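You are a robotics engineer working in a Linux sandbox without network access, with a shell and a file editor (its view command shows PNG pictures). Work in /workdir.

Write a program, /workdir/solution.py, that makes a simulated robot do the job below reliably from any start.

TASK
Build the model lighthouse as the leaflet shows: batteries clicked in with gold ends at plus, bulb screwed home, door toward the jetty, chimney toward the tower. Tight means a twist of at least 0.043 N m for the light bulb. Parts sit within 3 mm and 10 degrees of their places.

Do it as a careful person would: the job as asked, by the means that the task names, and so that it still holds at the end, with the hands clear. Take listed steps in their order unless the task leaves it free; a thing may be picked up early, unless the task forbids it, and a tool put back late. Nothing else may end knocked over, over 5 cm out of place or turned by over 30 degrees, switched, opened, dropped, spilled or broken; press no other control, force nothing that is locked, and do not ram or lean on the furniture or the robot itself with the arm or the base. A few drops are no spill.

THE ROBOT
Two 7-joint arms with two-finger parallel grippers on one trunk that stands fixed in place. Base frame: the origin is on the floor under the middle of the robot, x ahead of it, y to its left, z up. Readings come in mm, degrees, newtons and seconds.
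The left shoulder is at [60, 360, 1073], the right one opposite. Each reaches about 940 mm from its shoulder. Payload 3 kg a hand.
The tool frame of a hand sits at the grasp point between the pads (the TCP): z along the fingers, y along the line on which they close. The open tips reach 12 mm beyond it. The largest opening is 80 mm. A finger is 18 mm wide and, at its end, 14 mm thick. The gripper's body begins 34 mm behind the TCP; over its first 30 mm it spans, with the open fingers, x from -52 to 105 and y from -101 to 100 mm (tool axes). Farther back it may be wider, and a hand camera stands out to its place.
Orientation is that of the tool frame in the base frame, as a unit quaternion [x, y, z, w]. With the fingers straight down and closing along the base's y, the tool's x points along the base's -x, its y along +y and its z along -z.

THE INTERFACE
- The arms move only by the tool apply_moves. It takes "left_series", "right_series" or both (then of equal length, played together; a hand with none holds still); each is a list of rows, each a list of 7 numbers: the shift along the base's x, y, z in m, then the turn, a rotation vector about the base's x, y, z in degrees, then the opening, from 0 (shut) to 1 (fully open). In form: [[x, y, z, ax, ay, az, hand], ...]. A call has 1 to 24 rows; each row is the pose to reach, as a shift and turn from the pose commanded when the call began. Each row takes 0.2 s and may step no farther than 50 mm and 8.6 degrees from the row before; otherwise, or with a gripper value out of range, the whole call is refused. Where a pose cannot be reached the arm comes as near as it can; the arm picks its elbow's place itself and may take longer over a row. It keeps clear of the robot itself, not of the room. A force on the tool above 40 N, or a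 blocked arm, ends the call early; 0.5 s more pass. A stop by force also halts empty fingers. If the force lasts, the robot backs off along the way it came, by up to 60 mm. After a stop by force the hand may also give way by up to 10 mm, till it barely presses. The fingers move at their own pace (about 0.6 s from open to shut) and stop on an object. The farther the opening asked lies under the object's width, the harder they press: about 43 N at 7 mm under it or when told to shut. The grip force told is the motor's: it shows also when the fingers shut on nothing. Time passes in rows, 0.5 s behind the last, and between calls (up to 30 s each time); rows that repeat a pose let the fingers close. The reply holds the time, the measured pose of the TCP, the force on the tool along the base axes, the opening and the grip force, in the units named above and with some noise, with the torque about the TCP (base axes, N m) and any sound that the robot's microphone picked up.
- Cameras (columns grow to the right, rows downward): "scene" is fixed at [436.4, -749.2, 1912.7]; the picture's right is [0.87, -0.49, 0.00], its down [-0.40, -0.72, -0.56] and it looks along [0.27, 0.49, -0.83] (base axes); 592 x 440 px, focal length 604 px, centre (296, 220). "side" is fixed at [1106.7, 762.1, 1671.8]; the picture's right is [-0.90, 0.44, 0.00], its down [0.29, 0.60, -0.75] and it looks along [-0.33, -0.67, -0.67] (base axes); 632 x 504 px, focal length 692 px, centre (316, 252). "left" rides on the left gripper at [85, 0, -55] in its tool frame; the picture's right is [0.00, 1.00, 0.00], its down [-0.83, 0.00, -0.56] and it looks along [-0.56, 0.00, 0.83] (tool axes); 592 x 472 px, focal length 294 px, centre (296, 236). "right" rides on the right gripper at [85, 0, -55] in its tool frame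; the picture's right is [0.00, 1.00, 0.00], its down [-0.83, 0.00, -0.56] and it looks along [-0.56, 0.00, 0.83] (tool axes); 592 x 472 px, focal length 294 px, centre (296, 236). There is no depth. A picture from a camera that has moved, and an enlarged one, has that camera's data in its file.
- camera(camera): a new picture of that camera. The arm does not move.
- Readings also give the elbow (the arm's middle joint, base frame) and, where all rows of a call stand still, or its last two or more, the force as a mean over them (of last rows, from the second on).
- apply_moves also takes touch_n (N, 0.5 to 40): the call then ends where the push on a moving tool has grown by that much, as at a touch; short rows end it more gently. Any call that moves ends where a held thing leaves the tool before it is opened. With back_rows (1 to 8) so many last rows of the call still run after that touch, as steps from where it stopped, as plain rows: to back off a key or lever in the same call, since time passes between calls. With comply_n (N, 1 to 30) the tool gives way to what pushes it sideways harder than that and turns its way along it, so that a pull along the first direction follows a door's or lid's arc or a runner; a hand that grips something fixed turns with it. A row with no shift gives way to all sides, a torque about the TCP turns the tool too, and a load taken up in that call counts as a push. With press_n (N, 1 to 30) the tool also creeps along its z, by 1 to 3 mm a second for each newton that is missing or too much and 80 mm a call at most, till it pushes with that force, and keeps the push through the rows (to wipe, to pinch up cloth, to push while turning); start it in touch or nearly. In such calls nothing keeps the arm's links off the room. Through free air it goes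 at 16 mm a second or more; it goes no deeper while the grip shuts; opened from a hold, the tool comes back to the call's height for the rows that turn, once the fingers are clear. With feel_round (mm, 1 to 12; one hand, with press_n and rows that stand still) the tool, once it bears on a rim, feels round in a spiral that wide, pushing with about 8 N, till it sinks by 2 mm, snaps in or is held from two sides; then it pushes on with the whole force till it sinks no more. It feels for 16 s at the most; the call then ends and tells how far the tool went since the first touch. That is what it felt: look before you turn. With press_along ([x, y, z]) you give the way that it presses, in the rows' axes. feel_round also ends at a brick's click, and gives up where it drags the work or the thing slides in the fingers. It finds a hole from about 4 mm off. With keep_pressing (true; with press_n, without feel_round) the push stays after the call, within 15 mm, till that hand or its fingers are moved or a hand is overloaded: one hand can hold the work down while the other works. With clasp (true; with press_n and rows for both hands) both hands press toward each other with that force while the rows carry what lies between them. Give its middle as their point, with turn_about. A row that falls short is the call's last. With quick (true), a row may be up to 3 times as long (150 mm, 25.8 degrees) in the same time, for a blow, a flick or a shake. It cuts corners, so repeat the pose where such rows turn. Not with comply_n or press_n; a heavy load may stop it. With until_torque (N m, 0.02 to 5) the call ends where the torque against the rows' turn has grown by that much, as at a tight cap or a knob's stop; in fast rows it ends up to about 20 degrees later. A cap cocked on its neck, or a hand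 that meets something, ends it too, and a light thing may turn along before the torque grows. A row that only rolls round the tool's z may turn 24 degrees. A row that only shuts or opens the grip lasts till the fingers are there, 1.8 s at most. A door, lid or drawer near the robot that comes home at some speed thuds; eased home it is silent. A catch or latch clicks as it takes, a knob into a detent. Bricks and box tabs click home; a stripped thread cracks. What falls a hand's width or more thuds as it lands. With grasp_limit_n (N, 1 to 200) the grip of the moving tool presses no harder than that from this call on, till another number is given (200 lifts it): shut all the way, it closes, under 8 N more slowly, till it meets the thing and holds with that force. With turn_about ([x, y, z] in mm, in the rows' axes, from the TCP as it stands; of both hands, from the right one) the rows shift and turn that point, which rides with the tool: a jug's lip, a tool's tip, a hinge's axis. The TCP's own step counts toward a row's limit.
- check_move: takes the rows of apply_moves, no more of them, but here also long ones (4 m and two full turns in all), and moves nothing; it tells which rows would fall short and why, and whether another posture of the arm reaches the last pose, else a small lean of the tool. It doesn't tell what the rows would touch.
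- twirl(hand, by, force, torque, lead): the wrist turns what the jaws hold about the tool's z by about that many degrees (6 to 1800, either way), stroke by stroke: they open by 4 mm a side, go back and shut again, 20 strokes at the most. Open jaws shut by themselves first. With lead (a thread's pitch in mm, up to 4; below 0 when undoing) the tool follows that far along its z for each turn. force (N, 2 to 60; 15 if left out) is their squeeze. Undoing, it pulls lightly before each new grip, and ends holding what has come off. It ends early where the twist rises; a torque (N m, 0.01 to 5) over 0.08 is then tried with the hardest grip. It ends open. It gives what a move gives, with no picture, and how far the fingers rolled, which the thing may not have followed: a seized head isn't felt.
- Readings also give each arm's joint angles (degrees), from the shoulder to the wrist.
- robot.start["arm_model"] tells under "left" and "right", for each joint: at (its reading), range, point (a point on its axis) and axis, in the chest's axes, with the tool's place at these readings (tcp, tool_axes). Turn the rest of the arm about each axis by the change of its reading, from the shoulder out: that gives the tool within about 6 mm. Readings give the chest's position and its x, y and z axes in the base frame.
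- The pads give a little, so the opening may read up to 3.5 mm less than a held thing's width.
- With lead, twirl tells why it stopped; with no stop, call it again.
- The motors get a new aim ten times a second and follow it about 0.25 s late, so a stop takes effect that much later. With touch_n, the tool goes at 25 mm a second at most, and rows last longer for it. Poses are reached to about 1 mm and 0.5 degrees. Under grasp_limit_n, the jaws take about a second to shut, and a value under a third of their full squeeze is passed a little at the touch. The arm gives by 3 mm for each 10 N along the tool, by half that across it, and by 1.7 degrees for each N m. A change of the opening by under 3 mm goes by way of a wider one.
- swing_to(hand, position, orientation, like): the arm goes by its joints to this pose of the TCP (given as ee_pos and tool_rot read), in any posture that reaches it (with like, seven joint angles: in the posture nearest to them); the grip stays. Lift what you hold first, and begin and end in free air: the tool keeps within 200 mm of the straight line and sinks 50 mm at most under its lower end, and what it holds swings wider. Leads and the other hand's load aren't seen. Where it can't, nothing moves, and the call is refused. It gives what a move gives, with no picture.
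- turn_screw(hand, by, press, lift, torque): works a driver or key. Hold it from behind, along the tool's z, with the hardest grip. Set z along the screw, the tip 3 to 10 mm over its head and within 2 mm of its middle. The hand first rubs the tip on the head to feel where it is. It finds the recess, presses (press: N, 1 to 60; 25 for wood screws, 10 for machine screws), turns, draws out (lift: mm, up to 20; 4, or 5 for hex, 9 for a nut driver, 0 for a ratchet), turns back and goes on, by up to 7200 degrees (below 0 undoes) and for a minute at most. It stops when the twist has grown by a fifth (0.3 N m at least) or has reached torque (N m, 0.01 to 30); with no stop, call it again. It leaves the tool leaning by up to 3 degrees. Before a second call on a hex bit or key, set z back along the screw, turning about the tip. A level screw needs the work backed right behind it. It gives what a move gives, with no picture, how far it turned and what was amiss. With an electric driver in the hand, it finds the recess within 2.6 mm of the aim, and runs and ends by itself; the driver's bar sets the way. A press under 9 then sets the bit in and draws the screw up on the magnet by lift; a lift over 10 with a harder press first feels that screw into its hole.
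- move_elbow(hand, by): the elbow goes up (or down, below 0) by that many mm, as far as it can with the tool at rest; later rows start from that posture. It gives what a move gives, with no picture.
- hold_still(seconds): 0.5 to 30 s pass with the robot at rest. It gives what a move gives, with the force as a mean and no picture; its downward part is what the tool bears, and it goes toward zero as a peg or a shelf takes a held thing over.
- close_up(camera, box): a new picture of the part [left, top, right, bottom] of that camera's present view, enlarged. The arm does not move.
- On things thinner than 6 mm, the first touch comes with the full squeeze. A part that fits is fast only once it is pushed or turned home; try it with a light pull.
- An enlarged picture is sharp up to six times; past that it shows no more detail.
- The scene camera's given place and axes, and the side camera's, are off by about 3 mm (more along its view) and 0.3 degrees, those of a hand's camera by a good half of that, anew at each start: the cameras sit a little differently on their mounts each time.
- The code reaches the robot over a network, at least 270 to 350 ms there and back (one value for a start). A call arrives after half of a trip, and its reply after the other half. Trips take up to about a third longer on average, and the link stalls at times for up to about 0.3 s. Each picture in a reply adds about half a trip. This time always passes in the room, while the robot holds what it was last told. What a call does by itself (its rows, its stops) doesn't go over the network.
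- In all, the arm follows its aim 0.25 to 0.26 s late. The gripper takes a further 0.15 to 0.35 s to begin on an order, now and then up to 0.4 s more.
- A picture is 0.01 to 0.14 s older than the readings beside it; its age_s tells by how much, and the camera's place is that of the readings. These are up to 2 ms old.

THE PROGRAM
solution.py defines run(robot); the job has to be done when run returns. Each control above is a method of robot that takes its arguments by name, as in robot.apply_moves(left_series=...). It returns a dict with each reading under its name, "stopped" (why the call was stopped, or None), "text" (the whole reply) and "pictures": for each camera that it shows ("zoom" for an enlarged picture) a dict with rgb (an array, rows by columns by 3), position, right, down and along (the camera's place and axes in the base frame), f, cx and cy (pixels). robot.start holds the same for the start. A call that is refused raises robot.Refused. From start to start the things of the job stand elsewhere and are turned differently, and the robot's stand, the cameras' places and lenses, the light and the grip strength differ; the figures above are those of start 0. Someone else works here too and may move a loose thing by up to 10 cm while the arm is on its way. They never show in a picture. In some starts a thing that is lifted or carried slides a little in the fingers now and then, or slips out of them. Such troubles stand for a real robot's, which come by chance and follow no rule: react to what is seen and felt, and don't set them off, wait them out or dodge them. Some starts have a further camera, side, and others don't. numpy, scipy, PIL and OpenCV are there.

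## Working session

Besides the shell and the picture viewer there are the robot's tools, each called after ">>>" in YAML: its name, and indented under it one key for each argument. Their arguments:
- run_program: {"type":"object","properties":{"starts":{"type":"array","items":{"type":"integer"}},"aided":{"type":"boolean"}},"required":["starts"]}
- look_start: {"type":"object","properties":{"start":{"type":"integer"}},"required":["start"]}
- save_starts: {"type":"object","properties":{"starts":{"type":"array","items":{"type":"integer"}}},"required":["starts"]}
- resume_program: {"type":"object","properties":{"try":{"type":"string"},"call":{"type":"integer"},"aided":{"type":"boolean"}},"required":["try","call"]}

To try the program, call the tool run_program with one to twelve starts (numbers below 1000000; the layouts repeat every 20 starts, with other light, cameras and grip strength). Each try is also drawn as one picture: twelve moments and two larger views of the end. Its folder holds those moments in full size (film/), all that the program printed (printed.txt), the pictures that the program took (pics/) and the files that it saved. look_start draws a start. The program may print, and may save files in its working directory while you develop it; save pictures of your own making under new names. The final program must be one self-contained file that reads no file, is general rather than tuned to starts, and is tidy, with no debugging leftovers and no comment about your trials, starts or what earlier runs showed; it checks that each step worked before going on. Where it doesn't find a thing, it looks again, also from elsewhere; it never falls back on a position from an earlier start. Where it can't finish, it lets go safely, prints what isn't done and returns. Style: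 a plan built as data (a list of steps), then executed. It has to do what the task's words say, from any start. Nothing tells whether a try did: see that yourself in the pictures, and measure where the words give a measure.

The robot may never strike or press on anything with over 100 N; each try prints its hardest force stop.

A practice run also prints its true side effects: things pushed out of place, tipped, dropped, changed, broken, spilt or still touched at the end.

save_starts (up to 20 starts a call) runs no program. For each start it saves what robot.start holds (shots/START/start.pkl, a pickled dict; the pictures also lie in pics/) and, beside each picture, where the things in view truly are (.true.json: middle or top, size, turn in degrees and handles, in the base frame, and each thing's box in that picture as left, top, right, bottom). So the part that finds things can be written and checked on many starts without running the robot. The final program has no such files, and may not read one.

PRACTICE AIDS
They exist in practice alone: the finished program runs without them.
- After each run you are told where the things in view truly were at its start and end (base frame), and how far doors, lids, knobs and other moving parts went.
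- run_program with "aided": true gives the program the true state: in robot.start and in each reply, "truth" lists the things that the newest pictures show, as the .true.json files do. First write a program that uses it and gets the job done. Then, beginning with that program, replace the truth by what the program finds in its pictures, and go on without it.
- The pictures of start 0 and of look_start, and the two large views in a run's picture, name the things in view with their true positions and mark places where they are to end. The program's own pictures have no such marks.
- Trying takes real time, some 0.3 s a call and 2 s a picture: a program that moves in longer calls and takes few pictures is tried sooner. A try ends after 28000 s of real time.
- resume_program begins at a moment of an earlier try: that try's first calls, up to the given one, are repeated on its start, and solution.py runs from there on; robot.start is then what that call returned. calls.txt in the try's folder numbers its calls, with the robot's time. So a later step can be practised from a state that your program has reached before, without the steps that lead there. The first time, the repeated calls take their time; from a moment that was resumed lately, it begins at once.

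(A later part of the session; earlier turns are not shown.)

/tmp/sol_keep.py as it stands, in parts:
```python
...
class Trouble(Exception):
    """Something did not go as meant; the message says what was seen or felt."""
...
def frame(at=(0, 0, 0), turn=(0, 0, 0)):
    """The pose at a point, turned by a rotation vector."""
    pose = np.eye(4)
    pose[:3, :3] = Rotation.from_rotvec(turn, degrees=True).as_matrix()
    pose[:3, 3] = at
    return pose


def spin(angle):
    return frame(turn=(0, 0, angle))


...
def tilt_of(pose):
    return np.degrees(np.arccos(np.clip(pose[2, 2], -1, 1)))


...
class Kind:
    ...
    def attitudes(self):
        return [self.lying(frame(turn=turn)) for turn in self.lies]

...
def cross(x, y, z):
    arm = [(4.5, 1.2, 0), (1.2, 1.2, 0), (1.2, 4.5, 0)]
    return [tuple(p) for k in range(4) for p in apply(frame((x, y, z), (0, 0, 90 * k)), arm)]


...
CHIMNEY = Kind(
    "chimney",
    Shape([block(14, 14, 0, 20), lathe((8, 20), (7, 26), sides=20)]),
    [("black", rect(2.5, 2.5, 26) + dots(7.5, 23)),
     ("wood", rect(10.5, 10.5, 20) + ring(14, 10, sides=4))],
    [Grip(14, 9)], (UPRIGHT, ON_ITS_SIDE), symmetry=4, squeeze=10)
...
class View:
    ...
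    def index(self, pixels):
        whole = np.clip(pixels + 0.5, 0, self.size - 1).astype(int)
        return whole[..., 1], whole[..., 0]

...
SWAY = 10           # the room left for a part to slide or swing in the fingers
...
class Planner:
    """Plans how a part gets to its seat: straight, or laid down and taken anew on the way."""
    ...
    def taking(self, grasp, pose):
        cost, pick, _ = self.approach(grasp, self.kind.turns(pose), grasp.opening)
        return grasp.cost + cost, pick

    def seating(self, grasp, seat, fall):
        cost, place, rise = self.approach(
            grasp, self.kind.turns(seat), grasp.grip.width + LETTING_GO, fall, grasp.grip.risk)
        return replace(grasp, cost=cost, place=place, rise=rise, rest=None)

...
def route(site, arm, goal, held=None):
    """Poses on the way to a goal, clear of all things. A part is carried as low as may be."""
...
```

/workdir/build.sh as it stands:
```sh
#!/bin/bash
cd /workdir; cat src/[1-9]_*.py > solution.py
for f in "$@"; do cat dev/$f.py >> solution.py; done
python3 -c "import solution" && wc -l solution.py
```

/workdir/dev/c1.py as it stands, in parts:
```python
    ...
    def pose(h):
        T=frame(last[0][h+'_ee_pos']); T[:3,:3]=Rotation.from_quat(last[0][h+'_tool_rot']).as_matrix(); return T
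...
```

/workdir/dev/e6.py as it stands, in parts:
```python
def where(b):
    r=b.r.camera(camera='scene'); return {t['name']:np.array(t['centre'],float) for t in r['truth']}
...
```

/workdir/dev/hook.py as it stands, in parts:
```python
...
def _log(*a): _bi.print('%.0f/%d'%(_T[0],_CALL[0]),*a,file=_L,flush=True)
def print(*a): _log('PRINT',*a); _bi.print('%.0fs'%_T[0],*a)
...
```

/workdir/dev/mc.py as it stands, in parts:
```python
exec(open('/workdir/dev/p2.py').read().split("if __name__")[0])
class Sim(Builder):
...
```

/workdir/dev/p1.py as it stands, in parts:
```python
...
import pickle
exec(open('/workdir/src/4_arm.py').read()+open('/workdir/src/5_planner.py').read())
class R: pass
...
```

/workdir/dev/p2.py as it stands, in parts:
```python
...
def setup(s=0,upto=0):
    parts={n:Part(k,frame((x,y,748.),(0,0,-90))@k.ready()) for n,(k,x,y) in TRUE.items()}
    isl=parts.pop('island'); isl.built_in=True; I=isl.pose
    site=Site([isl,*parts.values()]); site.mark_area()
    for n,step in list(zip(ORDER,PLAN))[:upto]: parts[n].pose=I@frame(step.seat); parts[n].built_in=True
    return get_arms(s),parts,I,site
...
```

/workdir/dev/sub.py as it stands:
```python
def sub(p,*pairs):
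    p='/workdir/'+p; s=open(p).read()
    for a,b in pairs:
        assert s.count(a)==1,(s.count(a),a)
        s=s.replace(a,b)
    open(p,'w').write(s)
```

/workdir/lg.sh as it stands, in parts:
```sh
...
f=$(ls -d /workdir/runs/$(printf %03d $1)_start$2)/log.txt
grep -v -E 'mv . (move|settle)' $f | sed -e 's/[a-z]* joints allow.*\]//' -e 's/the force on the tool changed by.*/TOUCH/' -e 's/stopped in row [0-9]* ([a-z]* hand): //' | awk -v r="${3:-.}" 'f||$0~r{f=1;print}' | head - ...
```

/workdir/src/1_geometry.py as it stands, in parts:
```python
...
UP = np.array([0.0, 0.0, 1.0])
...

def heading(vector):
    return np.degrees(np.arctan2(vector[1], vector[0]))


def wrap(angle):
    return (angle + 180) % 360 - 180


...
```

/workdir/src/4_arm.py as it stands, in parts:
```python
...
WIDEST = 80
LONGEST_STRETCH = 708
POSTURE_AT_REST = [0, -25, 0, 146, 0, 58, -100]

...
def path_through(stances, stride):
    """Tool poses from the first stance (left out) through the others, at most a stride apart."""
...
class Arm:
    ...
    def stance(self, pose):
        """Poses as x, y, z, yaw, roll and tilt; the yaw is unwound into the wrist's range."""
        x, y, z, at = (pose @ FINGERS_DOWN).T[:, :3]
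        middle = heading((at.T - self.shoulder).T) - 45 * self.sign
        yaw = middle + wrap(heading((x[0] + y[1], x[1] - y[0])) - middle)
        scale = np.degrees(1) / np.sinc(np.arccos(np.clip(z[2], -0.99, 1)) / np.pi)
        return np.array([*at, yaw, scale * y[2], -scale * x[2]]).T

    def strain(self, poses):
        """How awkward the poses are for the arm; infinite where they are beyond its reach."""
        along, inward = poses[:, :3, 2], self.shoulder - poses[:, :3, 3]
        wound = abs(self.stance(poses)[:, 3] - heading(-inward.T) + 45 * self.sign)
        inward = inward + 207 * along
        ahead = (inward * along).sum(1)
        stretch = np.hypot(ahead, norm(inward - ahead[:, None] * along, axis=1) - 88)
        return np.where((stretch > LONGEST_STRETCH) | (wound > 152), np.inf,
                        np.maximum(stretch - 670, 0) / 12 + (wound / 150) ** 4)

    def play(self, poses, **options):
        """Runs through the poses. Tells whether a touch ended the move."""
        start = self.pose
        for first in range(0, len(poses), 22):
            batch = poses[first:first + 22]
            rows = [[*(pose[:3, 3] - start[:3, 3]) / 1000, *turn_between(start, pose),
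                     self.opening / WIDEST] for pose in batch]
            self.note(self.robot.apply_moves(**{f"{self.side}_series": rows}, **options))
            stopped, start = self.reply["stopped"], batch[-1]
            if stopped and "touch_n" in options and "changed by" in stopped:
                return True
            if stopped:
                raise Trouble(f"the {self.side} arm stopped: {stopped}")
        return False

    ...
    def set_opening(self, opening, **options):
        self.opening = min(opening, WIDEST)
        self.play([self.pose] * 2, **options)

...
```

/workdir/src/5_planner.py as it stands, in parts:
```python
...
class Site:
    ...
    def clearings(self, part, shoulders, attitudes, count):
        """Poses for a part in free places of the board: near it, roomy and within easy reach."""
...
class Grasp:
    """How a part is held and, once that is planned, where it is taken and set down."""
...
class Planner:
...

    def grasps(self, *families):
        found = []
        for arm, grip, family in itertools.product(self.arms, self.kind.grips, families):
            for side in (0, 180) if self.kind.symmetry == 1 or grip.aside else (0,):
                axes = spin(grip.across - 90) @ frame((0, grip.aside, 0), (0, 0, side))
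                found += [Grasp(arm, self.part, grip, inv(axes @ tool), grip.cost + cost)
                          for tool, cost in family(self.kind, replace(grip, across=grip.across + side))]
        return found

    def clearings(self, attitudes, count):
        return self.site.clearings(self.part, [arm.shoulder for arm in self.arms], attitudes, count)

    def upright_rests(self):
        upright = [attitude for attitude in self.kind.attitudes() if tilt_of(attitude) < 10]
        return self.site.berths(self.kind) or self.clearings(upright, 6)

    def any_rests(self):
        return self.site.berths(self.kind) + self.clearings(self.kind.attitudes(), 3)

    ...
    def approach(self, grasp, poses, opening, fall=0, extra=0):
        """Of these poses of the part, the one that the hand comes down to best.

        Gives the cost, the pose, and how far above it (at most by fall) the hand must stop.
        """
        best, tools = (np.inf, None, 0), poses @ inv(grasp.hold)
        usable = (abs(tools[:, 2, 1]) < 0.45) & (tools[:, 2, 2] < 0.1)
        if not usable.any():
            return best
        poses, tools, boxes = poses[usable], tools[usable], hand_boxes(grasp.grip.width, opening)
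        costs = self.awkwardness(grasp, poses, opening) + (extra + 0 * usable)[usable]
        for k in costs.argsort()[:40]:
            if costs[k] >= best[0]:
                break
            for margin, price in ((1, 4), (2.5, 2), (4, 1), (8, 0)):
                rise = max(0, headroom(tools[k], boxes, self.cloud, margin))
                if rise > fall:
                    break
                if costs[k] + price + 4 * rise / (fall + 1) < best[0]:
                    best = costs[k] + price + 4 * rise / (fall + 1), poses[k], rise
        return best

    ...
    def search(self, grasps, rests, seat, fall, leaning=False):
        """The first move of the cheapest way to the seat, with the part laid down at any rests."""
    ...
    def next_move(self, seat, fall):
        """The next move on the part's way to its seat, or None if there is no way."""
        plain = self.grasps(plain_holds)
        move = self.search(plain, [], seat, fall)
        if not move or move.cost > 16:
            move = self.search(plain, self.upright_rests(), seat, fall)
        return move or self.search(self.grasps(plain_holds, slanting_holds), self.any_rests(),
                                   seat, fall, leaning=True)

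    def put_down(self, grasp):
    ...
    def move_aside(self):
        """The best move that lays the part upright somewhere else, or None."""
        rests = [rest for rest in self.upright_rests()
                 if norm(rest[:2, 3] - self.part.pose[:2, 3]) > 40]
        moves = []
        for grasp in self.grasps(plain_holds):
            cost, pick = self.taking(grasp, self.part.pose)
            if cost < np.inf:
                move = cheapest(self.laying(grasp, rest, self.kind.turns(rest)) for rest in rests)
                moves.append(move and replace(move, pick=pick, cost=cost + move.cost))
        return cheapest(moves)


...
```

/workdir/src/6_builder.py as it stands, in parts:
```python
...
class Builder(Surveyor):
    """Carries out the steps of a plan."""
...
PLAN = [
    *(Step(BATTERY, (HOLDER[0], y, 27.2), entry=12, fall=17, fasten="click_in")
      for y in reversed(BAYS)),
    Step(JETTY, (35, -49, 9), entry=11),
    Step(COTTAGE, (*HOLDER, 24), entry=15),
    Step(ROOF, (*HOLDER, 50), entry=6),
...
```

```bash
cd /workdir; cat > /tmp/e.py <<'E'
import sys; sys.path[:0]=['/workdir/dev']
from sub import sub
s=open('/workdir/src/5_planner.py').read()
a=s.index("    def grasps(self"); b=s.index("    def clearings(self, attitudes")
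s=s[:a]+'''    def grasps(self, family, tight=False):
        """The holds of a family for both hands; tight ones come down with less room to spare."""
        found = []
        for arm, grip in itertools.product(self.arms, self.kind.grips):
            grip = replace(grip, gap=8, cost=grip.cost + 4) if tight else grip
            for side in (0, 180) if self.kind.symmetry == 1 or grip.aside else (0,):
                axes = spin(grip.across - 90) @ frame((0, grip.aside, 0), (0, 0, side))
                for tool, cost in family(self.kind, replace(grip, across=grip.across + side)):
                    found.append(Grasp(arm, self.part, grip, inv(axes @ tool), grip.cost + cost))
        return found

'''+s[b:]
open('/workdir/src/5_planner.py','w').write(s)
sub('src/5_planner.py',
('''        plain = self.grasps(plain_holds)
        move = self.search(plain, [], seat, fall)
        if not move or move.cost > 16:
            move = self.search(plain, self.upright_rests(), seat, fall)
        return move or self.search(self.grasps(plain_holds, slanting_holds), self.any_rests(),
                                   seat, fall, leaning=True)
''','''        plain, tight = self.grasps(plain_holds), self.grasps(plain_holds, tight=True)
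        move = self.search(plain, [], seat, fall)
        if not move or move.cost > 16:
            move = self.search(plain + tight, self.upright_rests(), seat, fall)
        return move or self.search(tight + self.grasps(slanting_holds, tight=True),
                                   self.any_rests(), seat, fall, leaning=True)
'''),
("        for grasp in self.grasps(plain_holds):\n            cost, pick","        for grasp in self.grasps(plain_holds) + self.grasps(plain_holds, tight=True):\n            cost, pick"))
E
python3 /tmp/e.py; export OMP_NUM_THREADS=1 OPENBLAS_NUM_THREADS=1; python3 dev/p2.py | grep -E 'bat|gall' | cut -c1-100; (timeout 570 python3 dev/mc.py fall 10 '[11,12,13,14]' > /tmp/a.txt 2>&1 &); timeout 400 python3 dev/mc.py move 60 '[0,1,3,11]'; timeout 100 python3 dev/mc.py fall 10 '[5]'; cat /tmp/a.txt
```

```text
bat1     0.9s r w14/4 c22.0 y90>90 t-0>-0 ro0>0 r0 to [690.  11.] tilt 0>0 | route 0.0s n4 z mean 27
bat1     0.1s r w14/2 c4.0 y90>90 t-0>-0 ro0>0 r14 seat | route 2.9s n45 z mean 41 max 61
bat2     0.9s l w50/4 c16.6 y-180>-180 t15>15 ro-0>-0 r0 to [690.  69.] tilt 0>0 | route 1.6s n8 z m
bat2     0.2s r w14/2 c6.7 y90>90 t-0>-0 ro0>0 r17 seat | route 3.3s n40 z mean 39 max 61
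gallery  1.1s l w6/8 c18.3 y-210>-110 t33>33 ro0>0 r0 to [771.  132.1] tilt 0>0 | route 2.9s n18 z m
gallery  0.1s l w54/3 c2.2 y-110>-190 t22>22 ro0>0 r0 seat | route 4.4s n23 z mean 83 max 189
bat1     ok 57/60 moves 2112x1221112111122122122111221121x1212121x111211212221112221 tmax 2  fails [(724, 79, -77, 0, 0), (719, 77, -65, 0, 0), (723, 118, -103, 0, 0)]
bat2     ok 56/60 moves 12x12112112121122221122212112x2211211121121122222213x11x2211 tmax 2  fails [(721, 82, -62, 0, 0), (722, 121, -108, 0, 0), (719, 84, -63, 0, 0), (722, 83, -71, 0, 0)]
cottage  ok 60/60 moves 111111111111111111111111111111111111111111111111111111111111 tmax 3  fails []
gallery  ok 51/60 moves 111111111111111x1x1x11111x111111x1xx1111111111x1111x11111111 tmax 8  fails [(845, -42, -72, 0, 0), (852, -43, -81, 0, 0), (848, -61, -73, 0, 0), (845, -65, -118, 0, 0), (857, -22, -118, 0, 0), (850, -89, -99, 0, 0)]
chimney  ok 7/10 moves 1222x12x1x tmax 9  fails [(699, -274, 151, 90, 0), (772, -272, 38, 90, 0), (739, -246, 2, 90, 0)]
gallery  ok 6/10 moves 33x2x212xx tmax 19  fails [(837, -20, 305, 90, 0), (847, -126, 113, 180, 0), (837, -7, 242, 180, 0), (843, -56, 139, 90, 0)]
bulb     ok 10/10 moves 1111121111 tmax 21  fails []
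```

```bash
cd /workdir; export OMP_NUM_THREADS=1 OPENBLAS_NUM_THREADS=1; cat /tmp/a.txt | tail -2; timeout 300 python3 dev/mc.py fall 10 '[5]' v | cut -c1-260; cat > dev/p3.py <<'E'
exec(open('/workdir/dev/p2.py').read().split("if __name__")[0])
arms,parts,I,site=setup(0,5); step=PLAN[5]; seat=I@frame(step.seat); n='chimney'
parts[n].pose=frame((699,-274,748),(0,0,151))@CHIMNEY.attitudes()[1]
P=Planner(site,arms,parts[n]); G=P.grasps(slanting_holds,True); R=P.any_rests(); print(len(R),sorted({tuple(r[:2,3].round(-1).tolist()) for r in R}))
for g in G:
    t=P.taking(g,parts[n].pose)[0]; s=P.seating(g,seat,0).cost
    if min(t,s)<99 and g.arm.side=='right': print('%.0f'%tilt_of(g.hold),inv(g.hold)[:3,3],'take %.1f seat %.1f'%(t,s))
E
python3 dev/p3.py | awk 'NR==1||NR%3==0'
```

```text
bulb     ok 10/10 moves 1111121111 tmax 21  fails []
lantern  ok 10/10 moves 2112111111 tmax 26  fails []
chimney  ok 7/10 moves 1222x12x1x tmax 9  fails [(699, -274, 151, 90, 0), (772, -272, 38, 90, 0), (739, -246, 2, 90, 0)]
    | [ 695.6 -284.7] | 18 | 90 | 4s | chimney r w14/9 c14.2 y198>180 t-6>84 ro0>0 r0 seat
    | [ 706.  -309.6] | 82 | 90 | 8s | chimney r w14/9 c27.1 y82>-45 t6>6 ro0>0 r0 to [ 697.8 -298.7] tilt 90>90 | chimney r w14/9 c13.4 y135>180 t-6>84 ro0>0 r0 seat
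    | [ 713.1 -263.3] | 117 | 90 | 7s | chimney r w14/9 c32.2 y-63>45 t30>30 ro0>0 r0 to [ 692.2 -282.7] tilt 90>90 | chimney r w14/9 c13.3 y45>180 t-6>84 ro0>0 r0 seat
    | [ 725.5 -295.3] | 5 | 90 | 8s | chimney r w14/9 c34.5 y185>45 t30>30 ro0>0 r0 to [ 716.2 -314.7] tilt 90>90 | chimney r w14/9 c13.3 y45>180 t-6>84 ro0>0 r0 seat
    | [ 698.9 -274.3] | 151 | 90 | 2s
    | [ 688.4 -297.9] | 146 | 90 | 4s | chimney r w14/9 c15.4 y-34>180 t-6>84 ro0>0 r0 seat
    | [ 667.1 -354.5] | 50 | 90 | 9s | chimney r w14/9 c27.1 y50>135 t6>6 ro0>0 r0 to [ 692.2 -341.1] tilt 90>90 | chimney r w14/9 c13.5 y-45>180 t-6>84 ro0>0 r0 seat
    | [ 772.4 -272.4] | 38 | 90 | 2s
    | [ 679.1 -340. ] | 320 | 90 | 4s | chimney r w14/9 c13.5 y140>180 t-6>84 ro0>0 r0 seat
    | [ 738.8 -245.8] | 2 | 90 | 2s
30 [(670.0, -320.0), (670.0, -310.0), (670.0, -300.0), (680.0, -320.0), (680.0, -310.0), (680.0, -290.0), (690.0, -320.0), (690.0, -300.0), (690.0, -290.0), (690.0, -280.0), (690.0, -270.0), (700.0, -310.0), (700.0, -290.0), (700.0, -280.0), (700.0, -260.0), (710.0, -290.0), (710.0, -280.0), (710.0, -270.0), (720.0, -300.0), (720.0, -290.0), (720.0, -280.0), (730.0, -300.0), (730.0, -290.0), (730.0, -280.0), (740.0, -300.0), (740.0, -290.0), (740.0, -280.0)]
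120 [-6.1  0.  16.5] take inf seat 6.3
132 [-1.9  0.  22.8] take inf seat 4.4
144 [ 0.2  0.  23. ] take inf seat 3.6
156 [ 2.2  0.  22.7] take inf seat 2.7
168 [ 4.2  0.  22.1] take inf seat 1.9
180 [-6.  0. 21.] take inf seat 1.0
168 [-4.2  0.  22.1] take inf seat 1.5
156 [ 8.7  0.  17.9] take inf seat 4.0
132 [ 5.2  0.  17.7] take inf seat 5.0
120 [ 3.9  0.  22.2] take inf seat 3.9
96 [ 0.  0. 13.] take inf seat 5.9
```

```bash
cd /workdir; cat > /tmp/e.py <<'E'
import sys; sys.path[:0]=['/workdir/dev']
from sub import sub
s=open('/workdir/src/4_arm.py').read()
a=s.index("    def strain(self"); b=s.index("    def play(self")
s=s[:a]+'''    def strain(self, poses):
        """How awkward the poses are for the arm, elbow up; infinite where it can't take them."""
        x, along = poses[:, :3, 0], poses[:, :3, 2]
        wrist = flange = poses[:, :3, 3] - FLANGE * along - self.shoulder
        for _ in range(3):
            stretch, out = norm(wrist, axis=1, keepdims=True), unit(wrist * (1, 1, 0))
            cosine = (stretch ** 2 + FOREARM ** 2 - UPPER_ARM ** 2) / (2 * FOREARM * stretch)
            pitch = np.arccos(cosine.clip(-1, 1)) - np.arcsin(unit(wrist)[:, 2:]) + FOREARM_DROOP
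            forearm, level = np.cos(pitch) * out - np.sin(pitch) * UP, np.cross(UP, out)
            hinge = unit(np.cross(forearm, along) + 0.35 * level)
            offset = unit(np.cross(along, hinge))
            wrist = flange - WRIST_OFFSET * offset
        stretch, wound = norm(wrist, axis=1), heading([dot(-x, offset), dot(-x, hinge)])
        wound = abs(wrap(wound + 45 * self.sign))
        return np.where((stretch > LONGEST_STRETCH) | (wound > 152) | (dot(hinge, level) < 0.1),
                        np.inf, np.maximum(stretch - 670, 0) / 12 + (wound / 150) ** 4)

'''+s[b:]
open('/workdir/src/4_arm.py','w').write(s)
sub('src/4_arm.py',("LONGEST_STRETCH = 708\n","""UPPER_ARM, FOREARM, WRIST_OFFSET, FLANGE, LONGEST_STRETCH = 327, 393, 88, 207, 708
FOREARM_DROOP = np.radians(12)      # of the forearm's axis under the line from elbow to wrist
"""))
sub('src/1_geometry.py',("def heading(vector):","""def unit(vectors):
    return vectors / (norm(vectors, axis=-1, keepdims=True) + 1e-9)


def dot(a, b):
    return (a * b).sum(-1)


def heading(vector):"""))
sub('src/5_planner.py',("(tools[:, 2, 2] < 0.1)","(tools[:, 2, 2] < -0.3)"))
E
python3 /tmp/e.py; export OMP_NUM_THREADS=1 OPENBLAS_NUM_THREADS=1;  python3 dev/p2.py | cut -c1-100; (timeout 500 python3 dev/mc.py fall 10 '[2,5,7,10]' > /tmp/a.txt 2>&1 &); timeout 500 python3 dev/mc.py fall 10 '[11,12,13,14]'; cat /tmp/a.txt
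```

```text
bat1     1.1s r w14/4 c22.0 y90>90 t-0>-0 ro0>0 r0 to [690.  11.] tilt 0>0 | route 0.0s n4 z mean 27
bat1     0.2s r w14/2 c4.0 y90>90 t-0>-0 ro0>0 r14 seat | route 2.7s n45 z mean 41 max 61
bat2     1.2s l w50/4 c16.5 y-180>-180 t15>15 ro-0>-0 r0 to [690.  69.] tilt 0>0 | route 1.5s n8 z m
bat2     0.2s r w14/2 c6.7 y90>90 t-0>-0 ro0>0 r17 seat | route 3.1s n40 z mean 39 max 61
jetty    0.2s r w74/3 c4.0 y0>0 t-0>-0 ro0>0 r0 seat | route 1.9s n14 z mean 39 max 44
cottage  0.4s r w56/14 c4.0 y90>90 t-0>-0 ro0>0 r0 seat | route 2.3s n16 z mean 55 max 61
roof     0.1s r w58/8 c4.0 y90>90 t-0>-0 ro0>0 r0 seat | route 2.4s n14 z mean 61 max 78
chimney  0.1s r w14/9 c1.0 y90>90 t-0>-0 ro0>0 r0 seat | route 2.9s n20 z mean 52 max 112
d1       0.4s l w56/11 c8.1 y-190>-180 t28>28 ro0>0 r76 seat | route 4.1s n22 z mean 108 max 195
d2       1.1s l w51/11 c5.8 y-60>-50 t-22>-22 ro0>0 r54 seat | route 2.7s n14 z mean 117 max 188
d3       0.2s l w46/11 c3.6 y-140>-190 t22>22 ro0>0 r30 seat | route 4.2s n30 z mean 85 max 188
d4       0.2s l w41/11 c2.4 y-110>-190 t22>22 ro0>0 r6 seat | route 4.0s n20 z mean 88 max 187
d5       0.0s l w36/11 c2.1 y-80>-190 t22>22 ro0>0 r0 seat | route 4.4s n30 z mean 63 max 186
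gallery  1.2s l w6/8 c18.4 y-210>-110 t33>33 ro0>0 r0 to [771.  132.1] tilt 0>0 | route 2.9s n18 z m
gallery  0.1s l w54/3 c2.1 y-120>-190 t22>22 ro0>0 r0 seat | route 4.4s n24 z mean 100 max 189
bulb     0.0s r w18/15 c6.4 y-60>70 t-0>-0 ro0>0 r0 seat | route 5.8s n36 z mean 69 max 179
lantern  0.2s r w38/15 c2.3 y130>130 t15>15 ro0>0 r0 seat | route 6.7s n36 z mean 71 max 209
dome     0.1s r w44/6 c2.8 y50>160 t8>8 ro0>0 r0 seat | route 6.2s n34 z mean 77 max 213
gallery  ok 6/10 moves 33x2x212xx tmax 24  fails [(837, -20, 305, 90, 0), (847, -126, 113, 180, 0), (837, -7, 242, 180, 0), (843, -56, 139, 90, 0)]
bulb     ok 10/10 moves 1111121111 tmax 20  fails []
lantern  ok 10/10 moves 2212211111 tmax 20  fails []
jetty    ok 4/10 moves 4xxx4xx34x tmax 21  fails [(841, -95, 71, 180, 0), (689, -255, 300, 90, 0), (668, -303, 109, 180, 0), (840, -150, 255, 180, 0), (682, -282, 40, 90, 0), (683, -302, 81, 90, 0)]
chimney  ok 8/10 moves 3333x3343x tmax 12  fails [(699, -274, 151, 90, 0), (739, -246, 2, 90, 0)]
```

```bash
cd /workdir; cat /tmp/a.txt | tail -2; cat > dev/drop.py <<'E'


# ======== development: drops injected on purpose, to practise the recovery
_DROP={}; _RNG=[None]
_ins=Builder.insert
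def _insert(self,step):
    k=PLAN.index(step)
    if _RNG[0] is None:
        seed=int(abs(self.arms[0].robot.start['left_ee_pos'][0])*10+abs(self.arms[0].robot.start['right_ee_pos'][1])*1000)+DROP_SEED
        _RNG[0]=r=np.random.default_rng(seed)
        for j in r.choice(DROP_FROM,DROP_N,replace=False): _DROP[int(j)]=r.uniform(0.15,1)
        _log('DROPS',_DROP)
    if k in _DROP:
        g=self.held; arm=g.arm; f=_DROP.pop(k)
        way=route(self.site,arm,g.tool(g.place,step.entry+12+SWAY),g)
        poses=path_through(arm.stance(np.array([arm.pose,*way])),20); n=max(2,int(f*len(poses)))
        arm.play(poses[:n]); arm.opening=min(80,g.grip.width+10); arm.play((poses[n:]+poses[-1:]*4)[:4]); arm.set_opening(0)
        _log('DROPPED',g.part.kind.name,(arm.pose@g.hold)[:3,3])
        raise Trouble('dropped on purpose')
    _ins(self,step)
Builder.insert=_insert
E
cat > dev/dA.py <<'E'
DROP_SEED=0; DROP_FROM=[5,8,10,11,12,13,14]; DROP_N=4
E
./build.sh hook drop dA
```

```text
jetty    ok 4/10 moves 4xxx4xx34x tmax 21  fails [(841, -95, 71, 180, 0), (689, -255, 300, 90, 0), (668, -303, 109, 180, 0), (840, -150, 255, 180, 0), (682, -282, 40, 90, 0), (683, -302, 81, 90, 0)]
chimney  ok 8/10 moves 3333x3343x tmax 12  fails [(699, -274, 151, 90, 0), (739, -246, 2, 90, 0)]
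1651 solution.py
```

>>> run_program:
  starts: [18,16]
  aided: true

```text
start 18: the program ran to its end; ended at 1738 s after 769 calls; force stops 0; side effects: none; picture: runs/026_start18/film.png
truly, at the start (base frame, mm): cottage middle [845.0, -290.0, 764.0], turned -90.0 degrees; cottage roof middle [755.0, -292.0, 768.0], turned -90.0 degrees; chimney middle [687.0, -355.0, 761.0], turned -90.0 degrees; jetty middle [683.0, -280.0, 754.0], turned -90.0 degrees; widest tower drum middle [850.0, 95.0, 760.0], turned -90.0 degrees; wide tower drum middle [760.0, 30.0, 760.0], turned -90.0 degrees; middling tower drum middle [825.0, 170.0, 760.0], turned -90.0 degrees; narrow tower drum middle [760.0, 108.0, 760.0], turned -90.0 degrees; narrowest tower drum middle [747.0, 175.0, 760.0], turned -90.0 degrees; gallery middle [850.0, 8.0, 755.0], turned -90.0 degrees; lantern middle [840.0, -390.0, 765.0], turned -90.0 degrees; lantern dome middle [765.0, -392.0, 766.0], turned -90.0 degrees; battery middle [690.0, 130.0, 756.0], turned -90.0 degrees; battery middle [690.0, 40.0, 756.0], turned -90.0 degrees; light bulb middle [695.0, -415.0, 766.0], turned -90.0 degrees; orange t-shirt middle [717.0, 315.0, 765.0]
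truly, at the end (base frame, mm): cottage middle [760.0, -162.0, 788.0], turned -90.0 degrees; cottage roof middle [761.0, -162.0, 818.0], turned -90.0 degrees; chimney middle [760.0, -145.0, 841.0], turned 0.0 degrees; jetty middle [691.0, -154.0, 763.0], turned -90.0 degrees; widest tower drum middle [760.0, -68.0, 784.0], turned -80.0 degrees; wide tower drum middle [760.0, -68.0, 808.0], turned -80.0 degrees; middling tower drum middle [760.0, -68.0, 832.0], turned -140.0 degrees; narrow tower drum middle [761.0, -68.0, 856.0], turned -171.0 degrees; narrowest tower drum middle [761.0, -68.0, 880.0], turned 101.0 degrees; gallery middle [760.0, -68.0, 892.0], turned 54.0 degrees; lantern middle [840.0, -390.0, 765.0], turned -90.0 degrees; lantern dome middle [765.0, -392.0, 766.0], turned -90.0 degrees; battery middle [772.0, -162.0, 782.0], turned -90.0 degrees; battery middle [748.0, -162.0, 782.0], turned -91.0 degrees; light bulb middle [695.0, -415.0, 766.0], turned -90.0 degrees; teal t-shirt middle [698.0, -555.0, 762.0]
414s chimney, attempt 1: dropped on purpose
502s chimney, attempt 2: no hand can take it from where it lies to its seat
600s chimney, attempt 3: no hand can take it from where it lies to its seat
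660s chimney, attempt 4: no hand can take it from where it lies to its seat
760s chimney, attempt 5: no hand can take it from where it lies to its seat
819s chimney, attempt 6: no hand can take it from where it lies to its seat
1159s narrowest drum, attempt 1: dropped on purpose
1190s narrowest drum, attempt 2: it has shifted
1287s gallery, attempt 1: it doesn't sit in the fingers as it was taken
1360s gallery, attempt 2: dropped on purpose
1458s gallery, attempt 3: it isn't where it should be
1549s gallery, attempt 4: it doesn't sit right in its seat
1601s gallery, attempt 5: it doesn't sit right in its seat
1679s gallery, attempt 6: the fingers met something on their way down
1697s gallery, attempt 7: it has shifted
1730s gallery, attempt 8: it isn't where it should be
1730s Stopped: gave up on the gallery
1738s Not done: gallery, bulb, lantern, dome

start 16: the program ran to its end; ended at 1707 s after 804 calls; force stops 0; side effects: none; picture: runs/026_start16/film.png
truly, at the start (base frame, mm): cottage middle [845.0, -290.0, 764.0], turned -90.0 degrees; cottage roof middle [755.0, -292.0, 768.0], turned -90.0 degrees; chimney middle [687.0, -355.0, 761.0], turned -90.0 degrees; jetty middle [683.0, -280.0, 754.0], turned -90.0 degrees; widest tower drum middle [850.0, 95.0, 760.0], turned -90.0 degrees; wide tower drum middle [760.0, 30.0, 760.0], turned -90.0 degrees; middling tower drum middle [825.0, 170.0, 760.0], turned -90.0 degrees; narrow tower drum middle [760.0, 108.0, 760.0], turned -90.0 degrees; narrowest tower drum middle [747.0, 175.0, 760.0], turned -90.0 degrees; gallery middle [850.0, 8.0, 755.0], turned -90.0 degrees; lantern middle [840.0, -390.0, 765.0], turned -90.0 degrees; lantern dome middle [765.0, -392.0, 766.0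], turned -90.0 degrees; battery middle [690.0, 130.0, 756.0], turned -90.0 degrees; battery middle [690.0, 40.0, 756.0], turned -90.0 degrees; light bulb middle [695.0, -415.0, 766.0], turned -90.0 degrees; orange t-shirt middle [717.0, 315.0, 765.0]
truly, at the end (base frame, mm): cottage middle [759.0, -162.0, 788.0], turned -90.0 degrees; cottage roof middle [760.0, -163.0, 818.0], turned -90.0 degrees; chimney middle [760.0, -145.0, 841.0], turned -90.0 degrees; jetty middle [691.0, -156.0, 763.0], turned -90.0 degrees; widest tower drum middle [760.0, -69.0, 784.0], turned -79.0 degrees; wide tower drum middle [759.0, -69.0, 808.0], turned -80.0 degrees; middling tower drum middle [759.0, -69.0, 832.0], turned -140.0 degrees; narrow tower drum middle [759.0, -69.0, 856.0], turned -170.0 degrees; narrowest tower drum middle [759.0, -68.0, 880.0], turned -137.0 degrees; gallery middle [760.0, -69.0, 892.0], turned -47.0 degrees; lantern middle [840.0, -390.0, 765.0], turned -90.0 degrees; lantern dome middle [765.0, -392.0, 766.0], turned -90.0 degrees; battery middle [748.0, -163.0, 782.0], turned -89.0 degrees; battery middle [772.0, -163.0, 782.0], turned -90.0 degrees; light bulb middle [695.0, -415.0, 766.0], turned -90.0 degrees; teal t-shirt middle [698.0, -555.0, 762.0]
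187s battery, attempt 1: the right arm stopped: stopped in row 7 (right hand): the held thing left the tool; the commanded pose is now the measured one
351s battery, attempt 1: the left arm stopped: stopped in row 9 (left hand): the held thing left the tool; the commanded pose is now the measured one
425s battery, attempt 2: it isn't where it should be
488s battery, attempt 3: it isn't where it should be
592s battery, attempt 4: the right arm stopped: stopped in row 7 (right hand): the held thing left the tool; the commanded pose is now the measured one
868s chimney, attempt 1: the right arm stopped: stopped in row 18 (right hand): the held thing left the tool; the commanded pose is now the measured one
1159s narrowest drum, attempt 1: dropped on purpose
1192s narrowest drum, attempt 2: it has shifted
1283s gallery, attempt 1: it doesn't sit in the fingers as it was taken
1374s gallery, attempt 2: dropped on purpose
1509s gallery, attempt 3: it doesn't sit right in its seat
1557s gallery, attempt 4: it doesn't sit right in its seat
1583s gallery, attempt 5: it doesn't sit right in its seat
1611s gallery, attempt 6: no hand can take it from where it lies to its seat
1662s gallery, attempt 7: it doesn't sit right in its seat
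1697s gallery, attempt 8: it doesn't sit right in its seat
1697s Stopped: gave up on the gallery
1706s Not done: gallery, bulb, lantern, dome
```

```bash
cd /workdir; grep -v TRUE runs/026_start16/log.txt | grep -E 'PLAN|PRINT|held thing|set_opening<grip|LOC.* (grip|check_hold|set_down) (battery|chimney)' | awk '$1+0<1000' | sed -e 's/F \[[^]]*\] //' -e 's/J \[.*\]//' -e 's/: the held thing.*//' | grep -v -E 'LOC.*grip|PRINT.*arm stopped' | cut -c1-150
```

```text
109/53 PLAN battery left 49.8 cost 20.8 rise 0.0 [689.8 129.8 764.9  -0.3  -0.   -0. ] [689.9 158.8 764.9  -0.3  -0.   -0. ] relay
139/65     mv l set_opening<grip<_c [690.4 128.7 764.9   0.3  -0.3   0.2] w 50.1 
141/67   LOC 41 check_hold battery q0.89 c0.49 [690.3 160.3 768.7] d [ 0.4 -0.   0.5] [ 0.1  0.  -0.1] 0.1s
149/71   LOC 42 set_down battery q0.98 c1.00 [690.2 157.7 748.4] d [ 0.3 -1.3 -0. ] [-0.  -0.   1.5] 0.1s
149/71 PLAN battery right 14.2 cost 10.1 rise 13.0 [690.2 156.2 763.8  91.2  -0.  -15. ] [ 771.6 -164.1  790.6   89.9    0.   -15. ] seat
176/82     mv r set_opening<grip<_c [690.4 157.1 764.2  89.2   0.4 -15. ] w 13.3 
187/84     mv r move<travel [673.7 -63.2 809.6  41.    0.1 -14.9] w 0.1  stopped in row 7 (right hand)
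231/111 PLAN battery left 14.2 cost 23.7 rise 0.0 [689.8  39.4 764.9 -90.3  -0.    8. ] [689.7  68.2 765.4 -90.2   0.    8. ] relay
252/121     mv l set_opening<grip<_c [689.7  39.8 765.6 -90.2  -0.3   7.9] w 13.0 
255/123   LOC 72 check_hold battery q0.89 c0.28 [689.8  66.3 769.2] d [ 0.1 -0.1  0.4] [-0.  -1.   0.2] 0.1s
262/127   LOC 73 set_down battery q0.90 c0.85 [689.6  71.  748.4] d [-0.1  2.  -0. ] [-0.  -0.   0.3] 0.1s
262/127 PLAN battery right 14.2 cost 5.1 rise 13.1 [689.6  70.2 763.1  90.1  -0.   -8. ] [ 771.6 -163.4  789.9   89.9    0.    -8. ] seat
287/137     mv r set_opening<grip<_c [690.4  70.3 762.5  90.    0.2  -8.1] w 13.2 
300/140   LOC 76 check_hold battery q0.92 c0.85 [ 772.7 -163.3  810.9] d [-0.1 -0.1  0.8] [0.  0.6 0.1] 0.2s
317/150 PLAN battery left 49.8 cost 20.0 rise 0.0 [680.6   3.9 766.4 -83.    0.   15. ] [691.3  68.8 766.8  -0.2   0.   15. ] relay
347/164     mv l set_opening<grip<_c [680.4   4.3 767.2 -83.1  -0.2  14.8] w 49.7 
351/165     mv l move<travel [681.9  17.3 818.5 -66.6  -0.4  14.7] w 29.8  stopped in row 9 (left hand)
399/191 PLAN battery right 14.2 cost 11.5 rise 14.7 [678.4   6.6 763.4   6.7   0.  -15. ] [ 747.6 -164.1  790.6   89.9    0.   -15. ] seat
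425/203 PRINT battery, attempt 2: it isn't where it should be
461/224 PLAN battery right 14.2 cost 15.5 rise 14.7 [678.2   6.3 763.8   6.9   0.  -15. ] [ 747.6 -164.1  790.6   89.9    0.   -15. ] seat
488/237 PRINT battery, attempt 3: it isn't where it should be
527/260 PLAN battery left 14.2 cost 19.1 rise 0.0 [ 678.3    6.2  763.8 -173.1   -0.    15. ] [689.5   9.5 763.8 -90.2   0.   15. ] relay
542/266     mv l set_opening<grip<_c [ 678.1    7.5  764.2 -172.9    0.2   15.1] w 13.2 
548/269   LOC 145 check_hold battery q0.92 c0.49 [689.6  11.9 767.5] d [ 0.1 -0.1 -0.2] [-0.   0.3 -0.1] 0.1s
555/273   LOC 146 set_down battery q0.91 c0.70 [689.7   9.7 748.4] d [ 0.2 -1.3 -0. ] [ 0.  -0.  -0.1] 0.1s
555/273 PLAN battery right 14.2 cost 5.7 rise 16.7 [689.7   9.7 761.9  89.7  -0.   -0. ] [ 747.6 -162.5  788.7   89.9    0.     0. ] seat
582/285     mv r set_opening<grip<_c [689.9   8.2 761.8  89.8   0.   -0.2] w 13.4 
592/287     mv r move<travel [671.6 -74.1 812.4  17.8   0.1  -0.4] w 0.0  stopped in row 7 (right hand)
633/311 PLAN battery left 49.8 cost 19.0 rise 0.0 [676.4  16.1 766.8 -95.7  -0.   15. ] [691.3  68.8 766.8  -0.2   0.   15. ] relay
655/322     mv l set_opening<grip<_c [675.9  17.  766.6 -95.3  -0.   14.6] w 49.5 
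659/324   LOC 171 check_hold battery q0.84 c0.54 [690.2  69.9 767.6] d [ 0.5  0.  -0.6] [-0. -0.  0.] 0.1s
667/328   LOC 172 set_down battery q1.00 c1.00 [689.9  67.3 748.4] d [ 0.2 -1.7  0. ] [-0.   0.   1.1] 0.1s
667/328 PLAN battery right 14.2 cost 7.7 rise 16.7 [689.9  67.3 761.9  90.9   0.    0. ] [ 747.6 -162.5  788.7   89.9    0.     0. ] seat
693/339     mv r set_opening<grip<_c [690.6  67.9 762.2  90.2  -0.   -0.2] w 13.3 
705/342   LOC 175 check_hold battery q0.93 c0.93 [ 748.3 -163.   810.4] d [ 0.5 -0.2  0.6] [0.  3.1 0.4] 0.2s
726/355 PLAN jetty right 74 cost 4.0 rise 0.0 [ 682.2 -280.7  763.    -0.1   -0.     0. ] [ 690.6 -155.4  772.    -0.1   -0.     0. ] seat
746/366     mv r set_opening<grip<_c [ 683.3 -280.4  762.7    0.3   -0.1    0.1] w 73.5 
762/374 PLAN cottage right 56 cost 5.0 rise 0.0 [ 844.1 -290.9  774.    89.9   -0.     0. ] [ 759.6 -162.6  798.    89.9    0.     0. ] seat
782/385     mv r set_opening<grip<_c [ 845.3 -289.8  773.5   89.8   -0.2    0.1] w 55.7 
805/397 PLAN roof right 58 cost 4.0 rise 0.0 [ 754.2 -292.8  767.5   89.9    0.    -0. ] [ 759.6 -162.6  817.5   89.9    0.     0. ] seat
822/407     mv r set_opening<grip<_c [ 754.4 -292.1  767.3   89.8   -0.1    0.2] w 57.5 
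840/416 PLAN chimney right 14 cost 1.0 rise 0.0 [ 686.1 -355.8  769.    89.8    0.     0. ] [ 759.6 -144.6  849.    89.9    0.     0. ] seat
861/427     mv r set_opening<grip<_c [ 687.8 -356.6  768.4   90.     0.2    0. ] w 13.8 
868/428     mv r _insert<bring<try_step [ 670.9 -169.2  814.7   90.     0.4    0.1] w 0.0  stopped in row 18 (right hand)
899/448 PLAN chimney right 14 cost 4.0 rise 0.0 [ 682.7 -232.7  771.5  -90.1   -0.    22. ] [ 759.6 -146.8  851.5  -90.1   -0.    22. ] seat
926/459     mv r set_opening<grip<_c [ 683.7 -232.3  771.   -90.    -0.2   22. ] w 14.0 
933/461   LOC 209 check_hold chimney q0.98 c0.76 [ 760.7 -144.2  860.8] d [ 0.  -0.2  0. ] [ 0.1 -0.   0.1] 0.2s
943/467 PLAN widest drum left 55.5 cost 8.1 rise 76.3 [ 846.8   94.5  773.8 -190.     0.    28. ] [ 757.   -68.5  797.8 -180.1    0.    28. ] seat
967/476     mv l set_opening<grip<_c [ 845.9   94.   774.6 -189.8    0.4   28. ] w 53.3 
995/488 PLAN wide drum left 50.7 cost 5.8 rise 53.6 [758.5  31.3 773.5 -60.   -0.  -22. ] [758.3 -66.8 821.5 -50.1  -0.  -22. ] seat
```

```bash
cd /workdir; cat > dev/slips.py <<'E'
import glob,re,sys
for d in sorted(glob.glob('/workdir/runs/0*_start*'),key=lambda d:(int(d.split('start')[1]),d)):
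    run=int(d.split('/')[-1][:3])
    if run<int(sys.argv[1]): continue
    try: L=open(d+'/log.txt').read().split('\n')
    except: continue
    out=[]; kind=None; t0=None; n=0
    for l in L:
        if ' PLAN ' in l: kind=l.split(' PLAN ')[1].split(' left')[0].split(' right')[0].replace(' drum','')[:6]+re.search(r'(left|right) ([\d.]+)',l).group(2)[:2]
        if 'set_opening<grip' in l: t0=int(l.split('/')[0]); n+=1
        if 'mv' in l and 'held thing left' in l: out.append(f"{n}:{kind} DROP@{l.split('/')[0]}+{int(l.split('/')[0])-t0}")
        if 'LOC' in l and 'check_hold' in l and t0 and float(l.split(' q')[1][:4])>0.7:
            a=[[float(x) for x in m.split()] for m in re.findall(r'\[([-0-9. ]+)\]',l)]
            if a[1][2]<-1.2: out.append(f"{n}:{kind} {a[1][2]}"); t0=None
    print(d.split('/')[-1],n,'|',', '.join(out))
E
python3 dev/slips.py 14
```

```text
014_start0 0 | 
014_start1 0 | 
015_start2 0 | 
015_start3 0 | 
015_start4 0 | 
015_start5 0 | 
015_start6 0 | Traceback (most recent call last):
  File "/workdir/dev/slips.py", line 11, in <module>
    if 'mv' in l and 'held thing left' in l: out.append(f"{n}:{kind} DROP@{l.split('/')[0]}+{int(l.split('/')[0])-t0}")
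                                                                                             ~~~~~~~~~~~~~~~~~~~~^~~
TypeError: unsupported operand type(s) for -: 'int' and 'NoneType'
```

```bash
cd /workdir; sed -i "s/if 'set_opening<grip' in l: t0=/if re.search('set_opening<(grip|pick|take|_c)|set_opening.* w [1-7].*xx',l): t0=/; s/-t0}\")/-(t0 or 0)}\")/" dev/slips.py; python3 dev/slips.py 14 | grep -v ' 0 | $'
```

```text
014_start0 16 | 
014_start1 11 | 
015_start2 17 | 
015_start3 16 | 12:narrow36 -2.9, 13:galler6 -2.1
015_start4 15 | 
015_start5 16 | 5:roof58 -1.4, 11:narrow36 -1.3
015_start6 17 | 
015_start7 19 | 2:batter14 DROP@186+3, 17:lanter38 DROP@865+5
022_start8 16 | 
022_start9 16 | 
022_start10 18 | 1:batter14 DROP@146+4, 14:galler54 DROP@822+4
023_start10 19 | 1:batter49 DROP@141+3, 4:batter14 DROP@305+9, 16:galler54 -3.8
022_start11 17 | 
016_start13 6 | 
022_start13 16 | 11:narrow36 -1.5
016_start14 16 | 8:wide50 -5.4
022_start15 17 | 7:widest55 -3.4
022_start16 3 | 
023_start16 16 | 
026_start16 29 | 2:batter14 DROP@187+11, 5:batter49 DROP@351+4, 7:batter14 DROP@592+10, 10:jetty74 -2.0, 13:chimne14 DROP@868+7
022_start17 3 | 2:batter14 DROP@191+7, 3:jetty74 -2.9
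022_start18 2 | 2:batter14 DROP@189+4
023_start18 16 | 4:batter14 -2.6
025_start18 9 | 
026_start18 21 | 17:galler6 -3.8
022_start19 2 | 2:batter14 DROP@198+5
```

```bash
cd /workdir; c(){ sed -e 's/F \[[^]]*\] //' -e 's/J \[[^]]*\]//' -e 's/the force on the tool changed.*/TOUCH/' -e 's/stopped in row [0-9]* ([a-z]* hand): //' | cut -c1-150; }; grep -v -E 'TRUE|mv . (move|settle)' runs/026_start16/log.txt | awk '$1+0>=399 && $1+0<=425' | grep -v identify | c; echo; grep -v -E 'mv . (move|settle)' runs/026_start18/log.txt | awk '$1+0>=400 && $1+0<=870' | grep -E 'chimney' | grep -v -E 'identify chimney q0.[0-6]' | c | head -24
```

```text
399/191 PLAN battery right 14.2 cost 11.5 rise 14.7 [678.4   6.6 763.4   6.7   0.  -15. ] [ 747.6 -164.1  790.6   89.9    0.   -15. ] seat
414/195   LOC 101 grip battery q0.96 c1.00 [679.4   7.  748. ] d [-0.5  0.2 -0. ] [ 0.  -0.   0.3] 0.2s
425/202     mv r grip<_c [677.7   6.9 763.7   7.1   0.1 -15.2] w 28.0 
425/203   LOC 102 grip battery q0.96 c0.28 [679.9   7.  748. ] d [ 0.5 -0.  -0. ] [-0.  0. -0.] 0.1s
425/203 PRINT battery, attempt 2: it isn't where it should be

400/194   LOC 52 grip chimney q0.94 c1.00 [ 687.  -354.7  747.8] d [0.3 0.  0. ] [-0.  0. -0.] 0.1s
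414/198 DROPPED chimney [ 720.5 -144.   856.2]
414/198 PRINT chimney, attempt 1: dropped on purpose
422/203   TRUE chimney [697.0, -156.0, 783.0] -91.0 0
422/203   LOC 53 find_again chimney q0.31 c0.24 [ 759.9 -144.3  830.4] d [-0.1 -0.1 -0.4] [ 0. -0. -0.] 0.1s
422/203   LOC 54 find_again chimney q0.46 c0.24 [ 759.  -141.9  832.7] d [-1.   2.   1.9] [ 1.4 -0.5 -0.1] 0.1s
502/241 PRINT chimney, attempt 2: no hand can take it from where it lies to its seat
515/244   LOC 161 find_again chimney q0.28 c0.24 [ 759.9 -144.2  830.4] d [-0.1 -0.1 -0.3] [ 0. -0. -0.] 0.1s
515/244   LOC 162 find_again chimney q0.43 c0.24 [ 758.9 -142.4  832.6] d [-1.2  1.7  1.8] [ 0.1 -0.5 -0.1] 0.1s
555/270   LOC 242 identify chimney q0.78 c0.40 [ 677.  -158.2  766.2] d [10.4  1.5 -5.6] [-1.   2.2 -1.6] 0.1s
555/270   LOC 243 identify chimney q0.73 c1.00 [ 677. -157.  766.] d [10.5  2.7 -5.7] [-0.3  1.8  0.6] 0.2s
600/284 PRINT chimney, attempt 3: no hand can take it from where it lies to its seat
616/287   LOC 312 find_again chimney q0.26 c0.21 [ 759.8 -144.2  830.8] d [-0.1  0.   0.1] [-0.  0. -0.] 0.1s
616/287   LOC 313 find_again chimney q0.44 c0.19 [ 759.2 -149.7  824.8] d [-0.9 -5.8 -6. ] [ 1.3 -0.6  0.1] 0.1s
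660/311   LOC 373 identify chimney q0.74 c1.00 [751.9 -51.2 778.8] d [-0.1  1.   0. ] [ 0.  -0.   0.3] 0.1s
660/311 PRINT chimney, attempt 4: no hand can take it from where it lies to its seat
673/314   LOC 374 find_again chimney q0.29 c0.24 [ 759.9 -144.2  830.7] d [-0.1  0.  -0. ] [-0. -0. -0.] 0.1s
673/314   LOC 375 find_again chimney q0.40 c0.19 [ 759.2 -149.7  824.7] d [-0.9 -5.9 -6. ] [ 1.5 -0.6  0.2] 0.2s
717/339   LOC 459 identify chimney q0.70 c0.40 [ 678.4 -161.9  770.6] d [ 3.4 -6.  -0.8] [1.7 0.6 1. ] 0.2s
760/352 PRINT chimney, attempt 5: no hand can take it from where it lies to its seat
775/355   LOC 495 find_again chimney q0.30 c0.24 [ 759.8 -144.2  830.5] d [-0.2 -0.  -0.2] [-0. -0. -0.] 0.2s
775/355   LOC 496 find_again chimney q0.41 c0.16 [ 759.4 -147.9  826.2] d [-0.8 -4.3 -4.6] [ 2.7 -1.4  0.3] 0.2s
819/378   LOC 542 identify chimney q0.76 c1.00 [691.8 125.  751.9] d [11.  -0.4 -4.9] [-2.  -1.4 -6.2] 0.1s
819/378 PRINT chimney, attempt 6: no hand can take it from where it lies to its seat
```

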